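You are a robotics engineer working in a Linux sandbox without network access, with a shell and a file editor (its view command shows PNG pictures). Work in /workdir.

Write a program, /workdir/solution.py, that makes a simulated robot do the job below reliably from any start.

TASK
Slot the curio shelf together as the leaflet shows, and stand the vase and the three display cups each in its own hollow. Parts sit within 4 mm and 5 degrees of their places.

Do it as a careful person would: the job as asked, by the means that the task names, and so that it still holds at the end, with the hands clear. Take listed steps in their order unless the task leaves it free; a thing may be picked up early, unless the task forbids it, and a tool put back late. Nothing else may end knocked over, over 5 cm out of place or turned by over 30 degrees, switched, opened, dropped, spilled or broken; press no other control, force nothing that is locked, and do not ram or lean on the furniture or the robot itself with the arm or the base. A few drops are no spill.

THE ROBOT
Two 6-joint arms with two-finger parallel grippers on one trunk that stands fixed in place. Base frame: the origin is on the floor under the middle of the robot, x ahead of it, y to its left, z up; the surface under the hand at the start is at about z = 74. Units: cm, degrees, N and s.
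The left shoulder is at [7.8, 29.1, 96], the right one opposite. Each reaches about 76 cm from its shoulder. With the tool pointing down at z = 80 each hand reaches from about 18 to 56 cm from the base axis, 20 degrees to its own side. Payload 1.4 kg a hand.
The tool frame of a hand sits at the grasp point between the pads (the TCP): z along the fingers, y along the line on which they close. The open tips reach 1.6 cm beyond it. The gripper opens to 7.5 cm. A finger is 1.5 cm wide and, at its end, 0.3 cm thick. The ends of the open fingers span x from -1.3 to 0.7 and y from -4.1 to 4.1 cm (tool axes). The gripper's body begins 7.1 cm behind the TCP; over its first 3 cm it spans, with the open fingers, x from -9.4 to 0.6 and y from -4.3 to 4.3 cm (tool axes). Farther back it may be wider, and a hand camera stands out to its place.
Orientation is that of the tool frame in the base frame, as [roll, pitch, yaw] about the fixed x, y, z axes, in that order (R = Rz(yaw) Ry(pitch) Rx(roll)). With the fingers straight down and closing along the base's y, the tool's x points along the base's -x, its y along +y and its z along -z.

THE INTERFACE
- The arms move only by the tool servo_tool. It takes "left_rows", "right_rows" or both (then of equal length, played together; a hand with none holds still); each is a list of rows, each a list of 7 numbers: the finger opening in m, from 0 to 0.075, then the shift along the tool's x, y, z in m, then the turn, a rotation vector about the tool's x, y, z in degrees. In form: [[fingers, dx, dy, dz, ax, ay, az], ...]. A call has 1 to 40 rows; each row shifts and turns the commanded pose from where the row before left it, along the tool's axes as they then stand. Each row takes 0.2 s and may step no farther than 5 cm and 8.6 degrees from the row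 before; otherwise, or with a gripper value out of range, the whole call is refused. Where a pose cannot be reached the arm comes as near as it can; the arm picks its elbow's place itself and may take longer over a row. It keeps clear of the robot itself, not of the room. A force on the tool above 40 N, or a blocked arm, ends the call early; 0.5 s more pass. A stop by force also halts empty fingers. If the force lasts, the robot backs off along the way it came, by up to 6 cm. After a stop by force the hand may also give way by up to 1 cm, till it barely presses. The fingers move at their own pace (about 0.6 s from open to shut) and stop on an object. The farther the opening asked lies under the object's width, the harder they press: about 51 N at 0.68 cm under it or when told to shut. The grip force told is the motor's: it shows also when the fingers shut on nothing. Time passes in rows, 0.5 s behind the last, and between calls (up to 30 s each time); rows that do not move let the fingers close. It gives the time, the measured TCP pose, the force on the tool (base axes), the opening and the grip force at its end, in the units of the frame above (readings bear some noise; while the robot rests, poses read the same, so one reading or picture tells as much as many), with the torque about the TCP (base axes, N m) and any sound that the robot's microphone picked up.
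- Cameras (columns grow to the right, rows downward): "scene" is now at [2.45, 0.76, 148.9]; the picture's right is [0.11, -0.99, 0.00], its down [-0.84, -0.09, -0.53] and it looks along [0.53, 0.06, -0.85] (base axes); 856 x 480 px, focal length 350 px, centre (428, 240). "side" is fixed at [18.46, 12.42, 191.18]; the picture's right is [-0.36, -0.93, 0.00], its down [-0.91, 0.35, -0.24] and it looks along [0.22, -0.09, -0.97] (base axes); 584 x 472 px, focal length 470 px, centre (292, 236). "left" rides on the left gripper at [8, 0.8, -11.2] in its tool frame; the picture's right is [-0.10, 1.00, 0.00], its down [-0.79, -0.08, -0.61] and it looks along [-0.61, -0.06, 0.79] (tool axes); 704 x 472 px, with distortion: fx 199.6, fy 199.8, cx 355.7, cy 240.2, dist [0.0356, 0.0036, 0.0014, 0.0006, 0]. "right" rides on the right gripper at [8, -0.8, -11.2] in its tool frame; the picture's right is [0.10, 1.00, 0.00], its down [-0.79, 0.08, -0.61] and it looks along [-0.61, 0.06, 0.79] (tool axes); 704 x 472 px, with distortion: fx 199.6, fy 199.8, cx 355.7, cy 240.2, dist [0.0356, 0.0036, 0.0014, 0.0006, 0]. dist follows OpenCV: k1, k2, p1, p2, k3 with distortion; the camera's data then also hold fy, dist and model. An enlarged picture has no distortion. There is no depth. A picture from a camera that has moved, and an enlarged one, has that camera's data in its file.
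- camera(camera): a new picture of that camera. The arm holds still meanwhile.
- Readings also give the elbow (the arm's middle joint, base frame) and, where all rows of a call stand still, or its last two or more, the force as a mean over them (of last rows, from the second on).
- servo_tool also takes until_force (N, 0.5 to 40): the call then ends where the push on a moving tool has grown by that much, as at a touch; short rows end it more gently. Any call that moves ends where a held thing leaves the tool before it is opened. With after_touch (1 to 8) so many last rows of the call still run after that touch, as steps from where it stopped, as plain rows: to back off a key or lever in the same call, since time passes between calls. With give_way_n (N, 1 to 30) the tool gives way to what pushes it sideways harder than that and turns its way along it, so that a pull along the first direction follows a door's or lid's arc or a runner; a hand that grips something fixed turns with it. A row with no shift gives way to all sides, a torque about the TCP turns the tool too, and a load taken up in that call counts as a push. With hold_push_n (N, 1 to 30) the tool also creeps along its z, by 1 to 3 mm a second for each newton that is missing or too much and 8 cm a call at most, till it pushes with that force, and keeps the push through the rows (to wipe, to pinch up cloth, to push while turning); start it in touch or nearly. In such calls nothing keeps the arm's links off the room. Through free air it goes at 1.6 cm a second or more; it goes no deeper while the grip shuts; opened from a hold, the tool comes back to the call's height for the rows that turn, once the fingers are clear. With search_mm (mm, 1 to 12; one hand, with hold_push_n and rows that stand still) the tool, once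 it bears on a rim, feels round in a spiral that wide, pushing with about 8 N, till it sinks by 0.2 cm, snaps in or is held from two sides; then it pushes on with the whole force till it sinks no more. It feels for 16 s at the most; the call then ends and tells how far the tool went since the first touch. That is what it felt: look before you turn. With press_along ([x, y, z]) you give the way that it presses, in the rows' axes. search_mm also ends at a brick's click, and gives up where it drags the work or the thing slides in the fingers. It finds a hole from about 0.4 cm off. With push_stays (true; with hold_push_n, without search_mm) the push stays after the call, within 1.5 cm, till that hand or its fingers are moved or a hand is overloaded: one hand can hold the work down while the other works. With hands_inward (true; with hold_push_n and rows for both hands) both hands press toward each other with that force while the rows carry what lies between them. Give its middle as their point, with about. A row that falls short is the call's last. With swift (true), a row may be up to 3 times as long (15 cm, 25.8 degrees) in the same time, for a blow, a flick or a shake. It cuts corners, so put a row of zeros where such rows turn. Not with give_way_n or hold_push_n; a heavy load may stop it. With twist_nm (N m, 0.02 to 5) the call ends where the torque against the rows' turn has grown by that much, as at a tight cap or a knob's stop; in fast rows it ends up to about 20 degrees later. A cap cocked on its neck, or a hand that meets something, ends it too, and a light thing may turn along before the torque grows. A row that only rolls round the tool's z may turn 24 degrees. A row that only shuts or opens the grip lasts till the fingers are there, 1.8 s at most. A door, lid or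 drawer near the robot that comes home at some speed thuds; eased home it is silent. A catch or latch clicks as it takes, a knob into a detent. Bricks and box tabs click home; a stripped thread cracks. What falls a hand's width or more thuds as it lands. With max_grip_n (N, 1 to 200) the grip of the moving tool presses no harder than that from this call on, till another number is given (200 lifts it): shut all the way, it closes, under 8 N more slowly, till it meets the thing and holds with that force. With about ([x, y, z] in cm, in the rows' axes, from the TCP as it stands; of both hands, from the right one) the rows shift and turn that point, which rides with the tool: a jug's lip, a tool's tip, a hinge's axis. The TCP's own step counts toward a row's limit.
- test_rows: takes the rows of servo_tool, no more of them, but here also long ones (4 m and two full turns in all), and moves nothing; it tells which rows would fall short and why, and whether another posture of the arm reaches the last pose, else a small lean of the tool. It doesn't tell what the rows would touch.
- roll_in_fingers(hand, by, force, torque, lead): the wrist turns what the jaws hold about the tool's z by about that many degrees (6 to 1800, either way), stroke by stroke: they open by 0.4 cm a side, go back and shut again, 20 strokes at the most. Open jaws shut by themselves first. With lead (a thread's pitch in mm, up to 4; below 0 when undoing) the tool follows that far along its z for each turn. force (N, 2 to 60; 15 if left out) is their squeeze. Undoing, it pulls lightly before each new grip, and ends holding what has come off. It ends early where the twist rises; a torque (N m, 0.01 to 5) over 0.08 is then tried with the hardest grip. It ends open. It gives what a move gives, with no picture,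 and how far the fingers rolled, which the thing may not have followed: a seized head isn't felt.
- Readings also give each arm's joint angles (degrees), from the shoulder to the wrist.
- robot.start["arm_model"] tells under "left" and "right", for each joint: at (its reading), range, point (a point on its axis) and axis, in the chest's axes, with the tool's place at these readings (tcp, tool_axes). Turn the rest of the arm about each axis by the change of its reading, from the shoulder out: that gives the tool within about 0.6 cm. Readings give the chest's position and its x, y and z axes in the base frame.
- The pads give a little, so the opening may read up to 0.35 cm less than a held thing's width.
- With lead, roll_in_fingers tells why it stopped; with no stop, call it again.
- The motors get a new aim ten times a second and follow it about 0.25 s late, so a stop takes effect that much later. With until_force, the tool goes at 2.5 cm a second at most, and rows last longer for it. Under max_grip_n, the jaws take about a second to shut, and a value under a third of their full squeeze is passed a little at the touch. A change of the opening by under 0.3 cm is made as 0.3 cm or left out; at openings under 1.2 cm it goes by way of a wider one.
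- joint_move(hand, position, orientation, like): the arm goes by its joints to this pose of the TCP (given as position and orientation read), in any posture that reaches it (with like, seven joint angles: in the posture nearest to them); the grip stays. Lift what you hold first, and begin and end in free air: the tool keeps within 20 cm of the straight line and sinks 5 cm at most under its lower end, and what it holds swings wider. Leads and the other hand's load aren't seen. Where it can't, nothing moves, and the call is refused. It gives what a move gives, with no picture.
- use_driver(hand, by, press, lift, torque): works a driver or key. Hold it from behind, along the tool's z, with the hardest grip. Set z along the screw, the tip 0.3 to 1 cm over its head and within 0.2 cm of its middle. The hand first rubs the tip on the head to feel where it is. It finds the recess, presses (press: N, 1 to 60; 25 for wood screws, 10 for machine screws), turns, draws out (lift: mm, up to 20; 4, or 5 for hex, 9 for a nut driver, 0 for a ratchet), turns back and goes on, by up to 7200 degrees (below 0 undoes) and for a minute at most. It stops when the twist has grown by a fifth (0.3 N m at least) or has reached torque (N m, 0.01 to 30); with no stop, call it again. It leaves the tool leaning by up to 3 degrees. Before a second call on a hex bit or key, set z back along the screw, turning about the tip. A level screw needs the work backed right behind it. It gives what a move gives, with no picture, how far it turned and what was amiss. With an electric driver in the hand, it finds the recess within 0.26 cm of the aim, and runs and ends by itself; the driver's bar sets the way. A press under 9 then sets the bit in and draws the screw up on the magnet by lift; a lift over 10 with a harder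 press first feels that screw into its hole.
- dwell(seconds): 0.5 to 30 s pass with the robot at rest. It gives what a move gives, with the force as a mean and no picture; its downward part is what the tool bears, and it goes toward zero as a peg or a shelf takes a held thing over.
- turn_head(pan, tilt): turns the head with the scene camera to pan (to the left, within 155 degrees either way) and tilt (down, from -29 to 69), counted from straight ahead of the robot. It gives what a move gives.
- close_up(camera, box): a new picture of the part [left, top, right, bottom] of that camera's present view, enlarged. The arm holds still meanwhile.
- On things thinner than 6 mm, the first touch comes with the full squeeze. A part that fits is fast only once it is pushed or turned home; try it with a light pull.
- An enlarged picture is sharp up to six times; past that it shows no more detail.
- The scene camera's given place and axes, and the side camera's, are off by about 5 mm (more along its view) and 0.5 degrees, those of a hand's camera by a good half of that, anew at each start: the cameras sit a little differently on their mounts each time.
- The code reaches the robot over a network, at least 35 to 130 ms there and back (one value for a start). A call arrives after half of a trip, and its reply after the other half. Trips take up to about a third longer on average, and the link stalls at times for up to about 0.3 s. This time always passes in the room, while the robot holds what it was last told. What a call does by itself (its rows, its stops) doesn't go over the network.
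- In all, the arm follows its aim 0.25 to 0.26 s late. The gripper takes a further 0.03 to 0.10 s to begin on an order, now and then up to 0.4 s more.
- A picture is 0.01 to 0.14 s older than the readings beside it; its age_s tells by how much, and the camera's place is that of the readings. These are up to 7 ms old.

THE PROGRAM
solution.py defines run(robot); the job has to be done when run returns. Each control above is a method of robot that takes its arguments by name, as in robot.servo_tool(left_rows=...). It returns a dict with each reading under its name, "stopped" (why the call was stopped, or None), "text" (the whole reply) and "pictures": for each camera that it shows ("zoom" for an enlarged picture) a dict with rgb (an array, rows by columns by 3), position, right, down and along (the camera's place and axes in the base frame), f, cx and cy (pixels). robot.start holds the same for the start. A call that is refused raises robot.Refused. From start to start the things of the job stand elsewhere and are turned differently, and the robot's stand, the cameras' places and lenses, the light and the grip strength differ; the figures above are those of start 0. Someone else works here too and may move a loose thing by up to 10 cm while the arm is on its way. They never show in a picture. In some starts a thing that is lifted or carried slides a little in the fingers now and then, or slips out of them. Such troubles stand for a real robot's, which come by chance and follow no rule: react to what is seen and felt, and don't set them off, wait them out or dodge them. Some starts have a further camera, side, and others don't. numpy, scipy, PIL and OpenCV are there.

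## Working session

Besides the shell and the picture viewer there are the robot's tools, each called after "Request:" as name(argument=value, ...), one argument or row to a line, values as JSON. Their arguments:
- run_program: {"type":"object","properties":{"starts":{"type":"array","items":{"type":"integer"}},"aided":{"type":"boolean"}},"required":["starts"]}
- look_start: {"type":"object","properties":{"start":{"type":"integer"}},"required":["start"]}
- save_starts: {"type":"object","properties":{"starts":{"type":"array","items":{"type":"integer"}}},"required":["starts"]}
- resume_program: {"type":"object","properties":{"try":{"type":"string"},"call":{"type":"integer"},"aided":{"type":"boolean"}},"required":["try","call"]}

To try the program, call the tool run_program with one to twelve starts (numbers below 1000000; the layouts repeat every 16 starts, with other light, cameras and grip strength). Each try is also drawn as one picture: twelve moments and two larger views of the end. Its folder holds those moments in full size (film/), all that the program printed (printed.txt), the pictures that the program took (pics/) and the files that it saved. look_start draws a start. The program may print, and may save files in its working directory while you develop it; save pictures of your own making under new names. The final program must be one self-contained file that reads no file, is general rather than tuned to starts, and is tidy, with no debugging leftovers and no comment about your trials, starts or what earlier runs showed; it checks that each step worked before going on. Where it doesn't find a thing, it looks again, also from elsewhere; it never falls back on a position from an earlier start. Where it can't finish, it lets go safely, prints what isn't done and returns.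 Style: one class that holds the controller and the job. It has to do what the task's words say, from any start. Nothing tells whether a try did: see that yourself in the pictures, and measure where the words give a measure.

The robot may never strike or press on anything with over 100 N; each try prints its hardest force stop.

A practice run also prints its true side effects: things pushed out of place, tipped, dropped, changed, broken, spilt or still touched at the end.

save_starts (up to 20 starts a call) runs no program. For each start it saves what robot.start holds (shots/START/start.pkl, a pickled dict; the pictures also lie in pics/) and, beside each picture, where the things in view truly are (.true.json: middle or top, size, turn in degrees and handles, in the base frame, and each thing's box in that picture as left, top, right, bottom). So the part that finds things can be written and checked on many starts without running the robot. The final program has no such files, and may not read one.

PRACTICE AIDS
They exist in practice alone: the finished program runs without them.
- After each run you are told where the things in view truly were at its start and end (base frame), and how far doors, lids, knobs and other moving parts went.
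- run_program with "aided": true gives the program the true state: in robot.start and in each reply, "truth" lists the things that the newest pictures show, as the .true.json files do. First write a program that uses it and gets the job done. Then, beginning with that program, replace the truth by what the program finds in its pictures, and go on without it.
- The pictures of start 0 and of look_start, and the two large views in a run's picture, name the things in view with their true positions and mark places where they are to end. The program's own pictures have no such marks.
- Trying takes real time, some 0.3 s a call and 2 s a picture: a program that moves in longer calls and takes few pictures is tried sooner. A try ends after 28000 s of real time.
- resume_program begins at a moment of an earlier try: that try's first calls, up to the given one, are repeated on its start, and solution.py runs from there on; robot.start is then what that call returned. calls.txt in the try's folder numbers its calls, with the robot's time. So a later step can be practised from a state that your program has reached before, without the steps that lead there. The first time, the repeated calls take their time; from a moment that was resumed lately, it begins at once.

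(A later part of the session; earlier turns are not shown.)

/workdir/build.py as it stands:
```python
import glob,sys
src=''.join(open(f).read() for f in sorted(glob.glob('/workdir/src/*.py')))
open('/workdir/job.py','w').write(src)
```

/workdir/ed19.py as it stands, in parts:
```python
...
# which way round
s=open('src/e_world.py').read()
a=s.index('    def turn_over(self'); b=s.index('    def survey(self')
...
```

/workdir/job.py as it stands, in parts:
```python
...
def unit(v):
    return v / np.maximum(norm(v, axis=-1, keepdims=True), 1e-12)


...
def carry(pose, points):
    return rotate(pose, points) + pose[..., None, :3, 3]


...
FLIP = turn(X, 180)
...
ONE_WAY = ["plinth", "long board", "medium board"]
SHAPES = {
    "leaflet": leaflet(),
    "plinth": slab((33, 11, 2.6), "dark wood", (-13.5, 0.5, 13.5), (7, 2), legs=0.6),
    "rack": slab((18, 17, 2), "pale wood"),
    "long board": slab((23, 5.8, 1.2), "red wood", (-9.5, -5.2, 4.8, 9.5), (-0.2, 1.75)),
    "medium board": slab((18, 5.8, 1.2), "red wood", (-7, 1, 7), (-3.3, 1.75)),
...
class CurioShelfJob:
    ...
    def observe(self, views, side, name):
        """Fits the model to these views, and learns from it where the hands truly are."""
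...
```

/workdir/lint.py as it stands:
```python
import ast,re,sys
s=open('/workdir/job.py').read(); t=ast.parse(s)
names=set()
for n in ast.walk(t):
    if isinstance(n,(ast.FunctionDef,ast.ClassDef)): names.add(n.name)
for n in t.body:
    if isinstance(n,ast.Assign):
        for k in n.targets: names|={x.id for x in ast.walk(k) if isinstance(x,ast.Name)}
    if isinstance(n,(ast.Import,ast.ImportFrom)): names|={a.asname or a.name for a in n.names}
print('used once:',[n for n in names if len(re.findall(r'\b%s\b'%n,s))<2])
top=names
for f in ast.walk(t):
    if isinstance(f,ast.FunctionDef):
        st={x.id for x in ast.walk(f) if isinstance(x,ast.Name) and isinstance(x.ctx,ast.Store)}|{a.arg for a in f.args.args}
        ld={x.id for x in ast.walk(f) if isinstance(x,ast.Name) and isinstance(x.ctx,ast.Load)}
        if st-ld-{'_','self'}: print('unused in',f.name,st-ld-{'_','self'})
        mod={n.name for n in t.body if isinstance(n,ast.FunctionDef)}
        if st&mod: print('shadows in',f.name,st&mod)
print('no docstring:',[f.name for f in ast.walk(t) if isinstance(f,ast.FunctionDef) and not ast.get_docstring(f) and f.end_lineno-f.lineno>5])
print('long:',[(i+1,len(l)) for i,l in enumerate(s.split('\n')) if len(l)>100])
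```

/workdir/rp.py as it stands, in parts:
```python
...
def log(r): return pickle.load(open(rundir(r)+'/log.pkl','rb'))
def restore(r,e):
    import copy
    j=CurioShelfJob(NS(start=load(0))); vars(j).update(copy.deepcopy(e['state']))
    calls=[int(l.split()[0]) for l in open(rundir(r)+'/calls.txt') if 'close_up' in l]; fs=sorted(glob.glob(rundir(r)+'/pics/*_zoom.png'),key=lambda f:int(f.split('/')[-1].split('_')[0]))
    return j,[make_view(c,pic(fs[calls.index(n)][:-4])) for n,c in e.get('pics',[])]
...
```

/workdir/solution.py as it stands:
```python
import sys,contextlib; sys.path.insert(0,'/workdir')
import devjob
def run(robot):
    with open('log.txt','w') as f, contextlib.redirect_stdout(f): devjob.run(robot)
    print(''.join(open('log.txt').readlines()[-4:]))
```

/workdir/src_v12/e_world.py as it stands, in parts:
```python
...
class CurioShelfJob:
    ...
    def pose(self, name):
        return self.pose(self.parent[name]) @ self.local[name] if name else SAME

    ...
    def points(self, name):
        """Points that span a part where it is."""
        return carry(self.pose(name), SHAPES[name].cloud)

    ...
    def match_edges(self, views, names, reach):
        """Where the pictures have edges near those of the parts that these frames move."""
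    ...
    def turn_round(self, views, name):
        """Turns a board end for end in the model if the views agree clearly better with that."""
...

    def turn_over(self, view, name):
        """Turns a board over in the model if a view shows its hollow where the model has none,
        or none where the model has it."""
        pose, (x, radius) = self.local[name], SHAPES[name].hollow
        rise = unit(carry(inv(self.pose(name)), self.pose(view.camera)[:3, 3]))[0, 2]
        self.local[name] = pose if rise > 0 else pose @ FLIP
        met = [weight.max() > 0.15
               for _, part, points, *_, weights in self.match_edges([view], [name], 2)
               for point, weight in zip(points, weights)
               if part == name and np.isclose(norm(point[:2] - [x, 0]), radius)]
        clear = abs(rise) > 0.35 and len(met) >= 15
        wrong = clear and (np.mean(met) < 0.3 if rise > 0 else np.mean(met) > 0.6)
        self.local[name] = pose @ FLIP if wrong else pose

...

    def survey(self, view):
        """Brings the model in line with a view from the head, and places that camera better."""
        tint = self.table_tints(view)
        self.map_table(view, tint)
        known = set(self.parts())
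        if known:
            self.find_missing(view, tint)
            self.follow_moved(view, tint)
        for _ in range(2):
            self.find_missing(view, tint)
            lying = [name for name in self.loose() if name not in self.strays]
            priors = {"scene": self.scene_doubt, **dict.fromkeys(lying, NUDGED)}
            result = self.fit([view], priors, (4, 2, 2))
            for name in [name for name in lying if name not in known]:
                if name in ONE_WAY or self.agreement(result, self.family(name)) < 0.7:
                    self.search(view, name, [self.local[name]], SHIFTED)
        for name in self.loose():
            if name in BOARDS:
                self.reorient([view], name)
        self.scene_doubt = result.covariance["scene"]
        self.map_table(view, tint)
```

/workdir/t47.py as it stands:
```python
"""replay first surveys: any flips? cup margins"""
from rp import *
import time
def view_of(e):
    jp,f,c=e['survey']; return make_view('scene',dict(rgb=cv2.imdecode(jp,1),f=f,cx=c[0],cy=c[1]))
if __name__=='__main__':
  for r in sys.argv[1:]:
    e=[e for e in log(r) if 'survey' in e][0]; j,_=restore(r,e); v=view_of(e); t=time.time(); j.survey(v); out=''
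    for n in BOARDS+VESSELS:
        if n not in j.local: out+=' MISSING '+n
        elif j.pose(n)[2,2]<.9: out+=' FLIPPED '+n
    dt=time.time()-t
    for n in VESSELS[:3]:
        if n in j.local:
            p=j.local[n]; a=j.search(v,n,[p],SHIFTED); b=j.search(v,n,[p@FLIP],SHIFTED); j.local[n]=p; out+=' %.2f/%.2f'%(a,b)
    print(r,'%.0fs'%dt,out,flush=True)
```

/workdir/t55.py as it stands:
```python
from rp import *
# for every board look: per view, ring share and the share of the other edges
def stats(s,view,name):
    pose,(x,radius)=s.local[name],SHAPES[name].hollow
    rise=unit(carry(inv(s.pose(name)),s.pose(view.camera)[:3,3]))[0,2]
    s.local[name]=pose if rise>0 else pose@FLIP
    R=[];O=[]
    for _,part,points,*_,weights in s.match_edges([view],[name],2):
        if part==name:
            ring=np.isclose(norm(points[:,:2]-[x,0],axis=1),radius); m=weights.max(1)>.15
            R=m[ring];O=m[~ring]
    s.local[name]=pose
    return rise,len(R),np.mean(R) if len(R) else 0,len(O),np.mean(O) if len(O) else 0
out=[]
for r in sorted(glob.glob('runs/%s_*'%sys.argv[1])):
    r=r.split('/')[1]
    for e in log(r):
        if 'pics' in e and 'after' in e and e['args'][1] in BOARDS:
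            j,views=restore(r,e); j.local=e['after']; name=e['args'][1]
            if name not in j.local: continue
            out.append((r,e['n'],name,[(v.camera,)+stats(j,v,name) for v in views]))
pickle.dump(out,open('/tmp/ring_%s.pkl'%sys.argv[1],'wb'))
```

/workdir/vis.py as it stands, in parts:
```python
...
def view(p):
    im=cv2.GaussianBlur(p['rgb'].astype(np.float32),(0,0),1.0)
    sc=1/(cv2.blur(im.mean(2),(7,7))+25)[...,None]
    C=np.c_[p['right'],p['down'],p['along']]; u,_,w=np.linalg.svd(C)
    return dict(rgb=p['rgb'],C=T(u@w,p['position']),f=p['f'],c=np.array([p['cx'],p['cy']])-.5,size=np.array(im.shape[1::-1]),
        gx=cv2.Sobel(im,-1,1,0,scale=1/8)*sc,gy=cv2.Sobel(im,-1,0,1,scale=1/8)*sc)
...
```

```bash
cd /workdir; cat > ed23.py <<'E'
from sub import sub
s=open('src/e_world.py').read()
a=s.index('    def turn_over(self, view, name):'); b=s.index('    def survey(self, view):')
s=s[:a]+'''    def face_vote(self, view, name):
        """1 if a view puts a board's hollow in the face where the model has it, -1 if in the
        other face, and 0 if it is too flat, or fits the board too poorly, to tell."""
        pose, (x, radius) = self.local[name], SHAPES[name].hollow
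        rise = unit(carry(inv(self.pose(name)), self.pose(view.camera)[:3, 3]))[0, 2]
        self.local[name] = pose if rise > 0 else pose @ FLIP
        rim, rest = [], []
        for _, part, points, *_, weights in self.match_edges([view], [name], 2):
            if part == name:
                on_rim = np.isclose(norm(points[:, :2] - [x, 0], axis=1), radius)
                rim, rest = weights[on_rim].max(1) > 0.15, weights[~on_rim].max(1) > 0.15
        self.local[name] = pose
        if abs(rise) < 0.35 or min(len(rim), len(rest)) < 15 or rest.mean() < 0.7:
            return 0
        return np.sign(rise) * (1 if rim.mean() > 0.45 else -1 if rim.mean() < 0.3 else 0)

    def reorient(self, views, name):
        """Puts right which way round and up the model has a board; tells whether that changed."""
        before = self.local[name]
        if name in ONE_WAY:
            self.turn_round(views, name)
        if sum(self.face_vote(view, name) for view in views) < 0:
            self.local[name] = self.local[name] @ FLIP
        return not np.allclose(before, self.local[name])

'''+s[b:]
open('src/e_world.py','w').write(s)
E
python ed23.py
cat > t57.py <<'E'
from rp import *
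from t47 import view_of
from t55s import stats
class J(CurioShelfJob):
    def face_vote(s,view,name):
        v=super().face_vote(view,name); st=stats(s,view,name)
        if v<=0 or s.all: print('     ',name,view.camera,'r%.2f ring %d %.2f other %d %.2f'%st,'vote',v)
        return v
for a in sys.argv[1:]:
    r,n=a.split(':'); print(r,n)
    for e in log(r):
        if e['n']==int(n) and ('pics' in e or 'survey' in e):
            j,views=restore(r,e); j.__class__=J; j.all='pics' in e
            try: j.observe(views,*e['args']) if 'pics' in e else j.survey(view_of(e))
            except RuntimeError as x: print('  ',x)
E
sed -n '1,13p' t55.py > t55s.py
grep "TURNED" runs/03[5678]*/log.txt | cut -c1-110
OMP_NUM_THREADS=1 python t57.py 038_start174:398 038_start174:410 038_start174:420 038_start174:443 038_start174:451 037_start161:167 037_start161:439 037_start163:376 037_start168:168
```

```text
runs/035_start130/log.txt:[141 299s] TURNED OVER medium board scene up -1.00
runs/035_start130/log.txt:[362 765s] TURNED OVER long board scene up -1.00
runs/035_start131/log.txt:[380 799s] TURNED OVER long board scene up 0.00
runs/035_start131/log.txt:[387 811s] TURNED OVER long board scene up 0.00
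runs/035_start134/log.txt:[596 1228s] TURNED OVER short board scene up 0.97
runs/036_start150/log.txt:[1189 2400s] TURNED OVER medium board ['scene'] [ 1. -1. -1.] up 1.00
runs/036_start151/log.txt:[364 742s] TURNED OVER long board ['right camera'] [-1. -1.  1.] up -1.00
runs/036_start153/log.txt:[407 864s] TURNED OVER long board ['scene'] [-1. -1.  1.] up -0.99
runs/036_start158/log.txt:[215 475s] TURNED OVER medium board ['left camera', 'scene'] [ 1. -1. -1.] up -0.80
runs/037_start160/log.txt:[308 821s] TURNED OVER medium board ['scene'] [-1. -1.  1.] up -0.90
runs/037_start161/log.txt:[167 348s] TURNED OVER medium board ['scene'] [-1. -1.  1.] up -0.99
runs/037_start161/log.txt:[439 941s] TURNED OVER long board ['scene'] [ 1. -1. -1.] up -1.00
runs/037_start163/log.txt:[376 831s] TURNED OVER long board ['scene'] [ 1. -1. -1.] up -1.00
runs/037_start168/log.txt:[168 362s] TURNED OVER medium board ['scene'] [ 1. -1. -1.] up -1.00
runs/037_start171/log.txt:[385 838s] TURNED OVER long board ['scene'] [ 1. -1. -1.] up -0.96
runs/037_start172/log.txt:[428 920s] TURNED OVER long board ['scene'] [ 1. -1. -1.] up -0.96
runs/038_start174/log.txt:[398 825s] TURNED OVER long board ['left camera', 'scene', 'right camera'] [ 1. -1. 
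runs/038_start174/log.txt:[420 881s] TURNED OVER long board ['left camera', 'scene'] [ 1. -1. -1.] up 1.00
runs/038_start174/log.txt:[443 930s] TURNED OVER long board ['left camera', 'scene'] [ 1. -1. -1.] up -1.00
runs/038_start174/log.txt:[451 949s] TURNED OVER long board ['left camera'] [ 1. -1. -1.] up 0.62
038_start174 398
      long board left camera r0.35 ring 26 0.08 other 296 0.29 vote 0
      long board scene r0.76 ring 0 0.00 other 112 0.94 vote 0
      long board right camera r0.25 ring 11 0.73 other 314 0.93 vote 0
038_start174 410
      long board left camera r-0.39 ring 27 0.59 other 289 0.91 vote -1.0
      long board scene r-0.93 ring 20 0.50 other 309 0.94 vote -1.0
   the long board is the other way round
038_start174 420
      long board left camera r-0.51 ring 30 0.90 other 376 1.00 vote -1.0
      long board scene r-0.93 ring 53 1.00 other 346 0.97 vote -1.0
   the long board is the other way round
038_start174 443
      long board left camera r0.98 ring 43 0.98 other 253 0.91 vote 1.0
      long board scene r0.75 ring 44 0.16 other 337 0.40 vote 0
038_start174 451
      long board left camera r-0.98 ring 41 1.00 other 250 0.93 vote -1.0
   the long board is the other way round
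037_start161 167
      long board scene r0.89 ring 0 0.00 other 244 0.95 vote 0
037_start161 439
      long board scene r0.87 ring 32 0.16 other 299 0.97 vote -1.0
037_start163 376
      long board scene r0.91 ring 32 0.06 other 378 0.93 vote -1.0
037_start168 168
      medium board scene r0.88 ring 33 0.03 other 154 0.82 vote -1.0
```

```bash
cd /workdir; python build.py; python lint.py; (OMP_NUM_THREADS=1 timeout 500 python dry.py 0 4 7 | tail -8)
```

```text
used once: ['__init__']
no docstring: ['__init__', 'cost']
long: []
0 built 13 calls 221 cpu 48s {'gap': ((0.4), 142, 2, 'yellow cup', '12/16', [53.4, 10.3, 91.6], ['lower', 'line_up', 'move']), 'cargo': ((1.7), 127, 'long board', '3/16', ['lower', 'line_up', 'move'])}
   takes 30 
4 built 13 calls 226 cpu 45s {'gap': ((0.1), 206, 5, 'short board', '12/16', [56.6, 25.9, 97.5], ['lower', 'line_up', 'move']), 'cargo': ((1.4), 112, 'short upright 3', '0/16', ['lower', 'line_up', 'move'])}
   takes 31 
7 built 13 calls 203 cpu 39s {'gap': ((0.4), 70, 2, 'blue cup', '12/16', [53.1, 5.1, 84.4], ['lower', 'line_up', 'move']), 'cargo': ((1.4), 96, 'short upright 3', '0/16', ['lower', 'line_up', 'move'])}
   takes 28 
```

```bash
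cd /workdir; cat src/a_geometry.py src/c_vision.py
```

```text
"""Slots the curio shelf together and stands the vase and the cups in their hollows.

The program keeps a model of the parts, the hands and the cameras, and fits its edges to the
pictures. For each step of the leaflet it plans a grip, with a hand-over if need be, brings the
part over its place under the cameras, lowers it and looks whether it sits there. After a
setback it draws back, surveys the table anew and goes on from what it sees.

Lengths are in cm and joint angles in degrees. A pose is a 4 x 4 matrix; a twist is a
shift followed by a rotation vector in radians. Most helpers also take stacks of them.
"""
from contextlib import suppress
from functools import partial
from itertools import pairwise, product
from types import SimpleNamespace

import cv2
import numpy as np
from numpy.linalg import inv, norm
from scipy.linalg import block_diag
from scipy.optimize import nnls
from scipy.spatial import ConvexHull
from scipy.spatial.transform import Rotation

# ---------------------------------------------------------------------------- geometry

X, Y, Z = np.eye(3)
SAME = np.eye(4)
NO_POINTS = np.empty((0, 3))
DEGREE = np.pi / 180
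TABLE = 74.0


def unit(v):
    return v / np.maximum(norm(v, axis=-1, keepdims=True), 1e-12)


def dot(a, b):
    return (a * b).sum(-1)


def twist(v):
    """The pose that a twist leads to."""
    v = np.array(v, float)
    pose = np.tile(SAME, v.shape[:-1] + (1, 1))
    turns = Rotation.from_rotvec(v[..., 3:].reshape(-1, 3)).as_matrix()
    pose[..., :3, :3] = turns.reshape(v.shape[:-1] + (3, 3))
    pose[..., :3, 3] = v[..., :3]
    return pose


def untwist(pose):
    turns = Rotation.from_matrix(pose[..., :3, :3].reshape(-1, 3, 3)).as_rotvec()
    return np.concatenate([pose[..., :3, 3], turns.reshape(pose.shape[:-2] + (3,))], -1)


def nudged(pose, v):
    """The pose after a twist about its own origin, along the axes in which it is given."""
    moved = twist(v + np.zeros(pose.shape[:-2] + (6,)))
    moved[..., :3, :3] = moved[..., :3, :3] @ pose[..., :3, :3]
    moved[..., :3, 3] += pose[..., :3, 3]
    return moved


def offset(start, end):
    """The twist that nudges one pose to another."""
    step = end @ inv(start)
    step[..., :3, 3] = end[..., :3, 3] - start[..., :3, 3]
    return untwist(step)


def shift(x=0.0, y=0.0, z=0.0):
    return twist(np.stack(np.broadcast_arrays(x, y, z, 0, 0, 0), -1))


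def turn(axis, degrees):
    return twist(np.multiply.outer(np.radians(degrees), np.r_[0, 0, 0, axis]))


def frame(axes, origin):
    """The pose with these columns, made exactly orthogonal."""
    u, _, v = np.linalg.svd(axes)
    return np.vstack([np.c_[u @ v, origin], SAME[3]])


def rotate(pose, vectors):
    return vectors @ np.swapaxes(pose[..., :3, :3], -1, -2)


def carry(pose, points):
    return rotate(pose, points) + pose[..., None, :3, 3]


def heading(pose):
    return np.degrees(np.arctan2(pose[..., 1, 0], pose[..., 0, 0]))


def lean(pose):
    return np.degrees(np.arccos(np.clip(pose[..., 2, 2], -1, 1)))


def spread(shifts, degrees):
    """The covariance of a twist with these standard deviations."""
    return np.diag(np.r_[np.ones(3) * shifts, np.ones(3) * degrees * DEGREE] ** 2 + 1e-10)


def stretched(way):
    """The covariance of a shift along a line, with this vector as its standard deviation."""
    return block_diag(np.outer(way, way), np.zeros((3, 3)))


def levered(covariance, lever):
    """The covariance of the same twists, told about a point this far from their centre."""
    change = np.eye(6)
    change[:3, 3:] = np.cross(np.eye(3), lever).T
    return change @ covariance @ change.T


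# ---------------------------------------------------------------------------- the arms

SIDES = {"left": 1, "right": -1}
OTHER = {"left": "right", "right": "left"}
# Joint by joint, from the shoulder out; the third of the seven readings is always zero.
LOWEST = np.array([-148, -88, 2, -88, 2, -118.0])
HIGHEST = np.array([173, 118, 175, 88, 178, 118.0])
COMMAND_RANGE = LOWEST + [1, 1, 15, 1, 1, 1], HIGHEST - 1
PARKED = np.array([0, -10, 75, 50, 90, 0.0])
UPPER_ARM, FOREARM, ELBOW_BEND = 26.4, 25.22, 13.76
LEAST_BEND = 9
WRIST_LINK = 7.4
WRIST_TO_TOOL = np.array([4.32, 0, 16.68])
HAND_CENTRE = np.array([-4, 0, -12.0])
# By how many degrees a joint trails its command, its N cm for each degree that it gives, and
# the turn after which it trails steadily.
FRICTION = np.array([0.35, 0.9, 1.15, 0.75, 0.7, 0.7])
STIFFNESS = np.array([140, 140, 140, 17.5, 17.5, 17.5])
RUN_UP = np.array([1.0, 1.0, 2.0, 2.0, 2.0, 2.0])
# How reluctant each joint is to take part in a small motion.
CALM_ELBOW = np.array([0, 0, 0.15, 0, 0, 0])
STILL_ELBOW = np.array([0, 1e6, 1e6, 0, 0, 0])


def joint_axes(sign):
    return np.array([-sign * Z, Y, Y, Y, -sign * X, -sign * Z])


def arm_frames(sign, joints):
    """The frames behind the six joints, then the tool's, in the chest's frame."""
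    links = [shift(6, 30 * sign), shift(2), shift(z=UPPER_ARM),
             turn(Y, -ELBOW_BEND) @ shift(z=FOREARM) @ turn(Y, ELBOW_BEND),
             shift(z=WRIST_LINK) @ turn(X, 90 * sign), SAME]
    frames = [SAME]
    for k, axis in enumerate(joint_axes(sign)):
        frames.append(frames[-1] @ links[k] @ turn(axis, joints[..., k]))
    return np.stack(frames[1:] + [frames[-1] @ shift(*WRIST_TO_TOOL)], -3)


def arm_joints(sign, tool, least_bend):
    """The joint angles for a tool pose in the chest's frame, and the reach left over."""
    x, z = tool[..., :3, 0], tool[..., :3, 2]
    wrist = tool[..., :3, 3] - tool[..., :3, :3] @ WRIST_TO_TOOL - [6, 30 * sign, 0]
    outward = unit(wrist * [1, 1, 0])
    across = np.cross(Z, outward)
    pitch = np.arctan2(dot(z, outward), z[..., 2]) % (2 * np.pi)
    link = np.sin(pitch)[..., None] * outward + np.cos(pitch)[..., None] * Z
    unrolled = np.cross(across, link)
    out = dot(wrist, outward) - 2 - WRIST_LINK * np.sin(pitch)
    up = wrist[..., 2] - WRIST_LINK * np.cos(pitch)
    span = np.hypot(out, up)
    bend = np.arccos(np.clip((span ** 2 - UPPER_ARM ** 2 - FOREARM ** 2)
                             / (2 * UPPER_ARM * FOREARM), -1, np.cos(least_bend * DEGREE)))
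    shoulder = np.arctan2(out, up) - np.arctan2(FOREARM * np.sin(bend),
                                                UPPER_ARM + FOREARM * np.cos(bend))
    elbow = bend + ELBOW_BEND * DEGREE
    joints = [-sign * np.arctan2(outward[..., 1], outward[..., 0]), shoulder, elbow,
              pitch - shoulder - elbow, np.arccos(np.clip(-sign * dot(z, across), -1, 1)),
              -sign * np.arctan2(dot(np.cross(unrolled, x), z), dot(unrolled, x))]
    return np.degrees(np.stack(joints, -1)), UPPER_ARM + FOREARM - span


def jacobian(sign, frames, point):
    """The twist of a point on the hand for one degree of each joint, one row a joint."""
    axes = np.einsum("...kij,kj->...ki", frames[..., :6, :3, :3], joint_axes(sign))
    levers = point[..., None, :] - frames[..., :6, :3, 3]
    return np.concatenate([np.cross(axes, levers), axes], -1) * DEGREE


def paced(sign, corners, speed):
    """Joint angles, one set a row, that ease along a line with these corners."""
    dense = np.vstack([np.linspace(a, b, 8, endpoint=False) for a, b in pairwise(corners)]
                      + [corners[-1]])
    tools = arm_frames(sign, dense)[:, -1]
    steps = offset(tools[:-1], tools[1:])
    effort = np.max([norm(steps[:, :3], axis=1), norm(steps[:, 3:], axis=1) / (1.9 * DEGREE),
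                     np.abs(np.diff(dense, axis=0)).max(1) / 2.5], 0)
    effort = np.r_[0, np.cumsum(effort + 1e-9)]
    rows = np.arange(1, int(effort[-1] / speed) + 5)
    pace = np.minimum(np.minimum(rows / 2, rows[::-1] / 4), 1)
    return np.stack([np.interp(np.cumsum(pace) / pace.sum() * effort[-1], effort, angles)
                     for angles in dense.T], 1)


# ---------------------------------------------------------------------------- pictures

CAMERA_MOUNTS = {
    side: frame(np.array([[-0.0975 * s, 0.9952, 0], [-0.787, -0.077 * s, -0.612],
                          [-0.609, -0.0597 * s, 0.791]]).T, [8, 0.8 * s, -11.2])
    for side, s in SIDES.items()}
DIRECTIONS = 12


def picture_pose(picture):
    return frame(np.c_[picture["right"], picture["down"], picture["along"]], picture["position"])


def make_view(camera, picture):
    """A picture without distortion, with its gradients relative to the local brightness."""
    smooth = cv2.GaussianBlur(picture["rgb"].astype(np.float32), (0, 0), 1.0)
    gain = 1 / (cv2.blur(smooth.mean(2), (7, 7)) + 25)[..., None]
    return SimpleNamespace(
        camera=camera, rgb=picture["rgb"], f=picture["f"], size=np.array(smooth.shape[1::-1]),
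        centre=np.array([picture["cx"], picture["cy"]]) - 0.5, edge_maps=None,
        gx=cv2.Sobel(smooth, -1, 1, 0, scale=1 / 8) * gain,
        gy=cv2.Sobel(smooth, -1, 0, 1, scale=1 / 8) * gain)


def pixels(view, points):
    return view.centre + view.f * points[..., :2] / np.maximum(points[..., 2:], 1e-3)


def lookup(image, spots):
    """The image's values at these pixels; beyond its border those at the border."""
    columns = np.clip(spots[..., 0] + 0.5, 0, image.shape[1] - 1).astype(int)
    rows = np.clip(spots[..., 1] + 0.5, 0, image.shape[0] - 1).astype(int)
    return image[rows, columns]


def tints(rgb):
    """Each pixel's redness, blueness and lightness."""
    smooth = cv2.GaussianBlur(rgb.astype(np.float32), (0, 0), 2)
    red, green, blue = np.moveaxis(np.log(smooth + 5), -1, 0)
    return np.dstack([red - green, blue - (red + green) / 2, (red + green + blue) / 3])


def likeness(tint, colour):
    mean, deviation = np.float32(COLOURS[colour])
    return np.exp(-0.5 * (((tint - mean) / deviation) ** 2).sum(-1))


def outline(shape, eye, focal):
    """Points and directions of the shape's edges that face an eye, all in the shape's frame."""
    if shape.edges is None:
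        grid = shape.surface
        facing = dot(eye - grid[..., :3], grid[..., 3:])
        found = []
        for a, b in ((np.s_[:-1], np.s_[1:]), (np.s_[:, :-1], np.s_[:, 1:])):
            flips = facing[a] * facing[b] < 0
            share = (facing[a][flips] / (facing[a][flips] - facing[b][flips]))[:, None]
            found.append(grid[a][flips] * (1 - share) + grid[b][flips] * share)
        points, normals = np.hsplit(np.vstack(found), 2)
        return points, unit(np.cross(normals, eye - points))
    edges = shape.edges
    rays = eye - edges[:, :3]
    first, second = dot(edges[:, 6:9], rays), dot(edges[:, 9:12], rays)
    narrower = np.minimum(first * edges[:, 12], second * edges[:, 13]) * focal / dot(rays, rays)
    shown = ((first > 0) != (second > 0)) | ((first > 0) & (narrower > 3))
    return edges[shown, :3], edges[shown, 3:6]


def image_normals(view, pose, points, directions):
    """The pixels of edge points and the edges' normals there; pose leads to the camera."""
    spots = pixels(view, carry(pose, points))
    way = unit(pixels(view, carry(pose, points + 0.01 * directions)) - spots)
    return spots, way[:, ::-1] * [-1, 1]


def edge_candidates(view, spots, normals, reach):
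    """The four strongest parallel edges within reach of each spot: offsets and weights."""
    steps = np.arange(-reach - 1, reach + 2, dtype=np.float32)
    gx = gy = 0
    for aside in (-2, 0, 2):
        starts = spots + aside * normals[:, ::-1] * [1, -1]
        where = (starts[:, None] + steps[:, None] * normals[:, None]).astype(np.float32)
        gx = gx + cv2.remap(view.gx, where, None, cv2.INTER_LINEAR) / 3
        gy = gy + cv2.remap(view.gy, where, None, cv2.INTER_LINEAR) / 3
    nx, ny = normals.T[..., None, None]
    across, along = norm(gx * nx + gy * ny, axis=2), norm(gx * ny - gy * nx, axis=2)
    before, here, after = across[:, :-2], across[:, 1:-1], across[:, 2:]
    strength = np.where((here > before) & (here >= after), here - 2 * along[:, 1:-1], 0)
    vertex = 0.5 * (before - after) / np.minimum(before - 2 * here + after, -1e-9)
    best = np.argsort(-strength, axis=1)[:, :4]
    return (np.take_along_axis(steps[1:-1] + np.clip(vertex, -0.5, 0.5), best, 1),
            np.take_along_axis(np.clip((strength - 0.012) / 0.04, 0, 1), best, 1))


def edge_maps(view):
    """For each direction, every pixel's distance to an edge that runs that way."""
    if view.edge_maps is None:
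        xx, xy, yy = [cv2.GaussianBlur(dot(a, b), (0, 0), 0.8) for a, b in
                      ((view.gx, view.gx), (view.gx, view.gy), (view.gy, view.gy))]
        size, angle = 4000 * np.sqrt(np.hypot(xx - yy, 2 * xy)), np.arctan2(2 * xy, xx - yy) / 2
        found = cv2.Canny((size * np.cos(angle)).astype(np.int16),
                          (size * np.sin(angle)).astype(np.int16), 80, 140, L2gradient=True) > 0
        masks = [found & (np.cos(2 * (angle - k * np.pi / DIRECTIONS)) > np.cos(32 * DEGREE))
                 for k in range(DIRECTIONS)]
        view.edge_maps = np.stack([cv2.distanceTransform(np.uint8(~mask), cv2.DIST_L2, 3)
                                   for mask in masks])
    return view.edge_maps


def evolve(trials, score, rng):
    """Improves the best of these trials by ever smaller random steps; the best comes first."""
    trials = trials[np.argsort(-score(trials, 0))[:24]]
    for age in range(7):
        steps = rng.normal(size=(len(trials), 800 // len(trials), 6))
        brood = trials[:, None] + 0.4 * 0.68 ** age * steps
        brood[:, 0] = trials
        scores = score(brood, age)
        best = np.argsort(-scores.max(1))[:max(4, int(0.7 * len(trials)))]
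        trials = brood[best, scores.argmax(1)[best]]
    return trials


def edge_search(view, pose, points, directions, covariance, rng):
    """A random search for the motions (pose @ motion) that lay the edges best on the picture."""
    maps, scale = edge_maps(view), np.linalg.cholesky(covariance)
    spots, normals = image_normals(view, pose, points, directions)
    bins = np.round(np.arctan2(normals[:, 1], normals[:, 0]) / np.pi * DIRECTIONS).astype(int)

    def moved(trials):
        return pixels(view, carry(pose @ twist(trials @ scale.T), points))

    def score(trials, age):
        u, v = np.moveaxis(np.clip(moved(trials) + 0.5, 0, view.size - 1).astype(int), -1, 0)
        tolerance = max(1.5, first_tolerance * 0.75 ** age)
        agreement = 1 / (1 + (maps[bins % DIRECTIONS, v, u] / tolerance) ** 2)
        return np.average(agreement, -1, norm(directions, axis=1)) - 0.004 * dot(trials, trials)

    trials = np.vstack([np.zeros(6), rng.normal(size=(2000, 6))])
    first_tolerance = max(2.0, np.median(norm(moved(trials[:50]) - spots, axis=-1)) / 4)
    trials = evolve(trials, score, rng)
    places = moved(trials)
    distinct = [k for k in range(len(trials))
                if all(norm(places[k] - places[j], axis=1).mean() > 2 for j in range(k))]
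    return twist(trials[distinct] @ scale.T)
```

```bash
cd /workdir; python build.py; cp job.py solution.py; cp job.py solution_v4.py; rm -rf src_v13; cp -r src src_v13; python -c "import solution; print('ok')"; wc solution.py
```

```text
ok
  2184  13721 112514 solution.py
```

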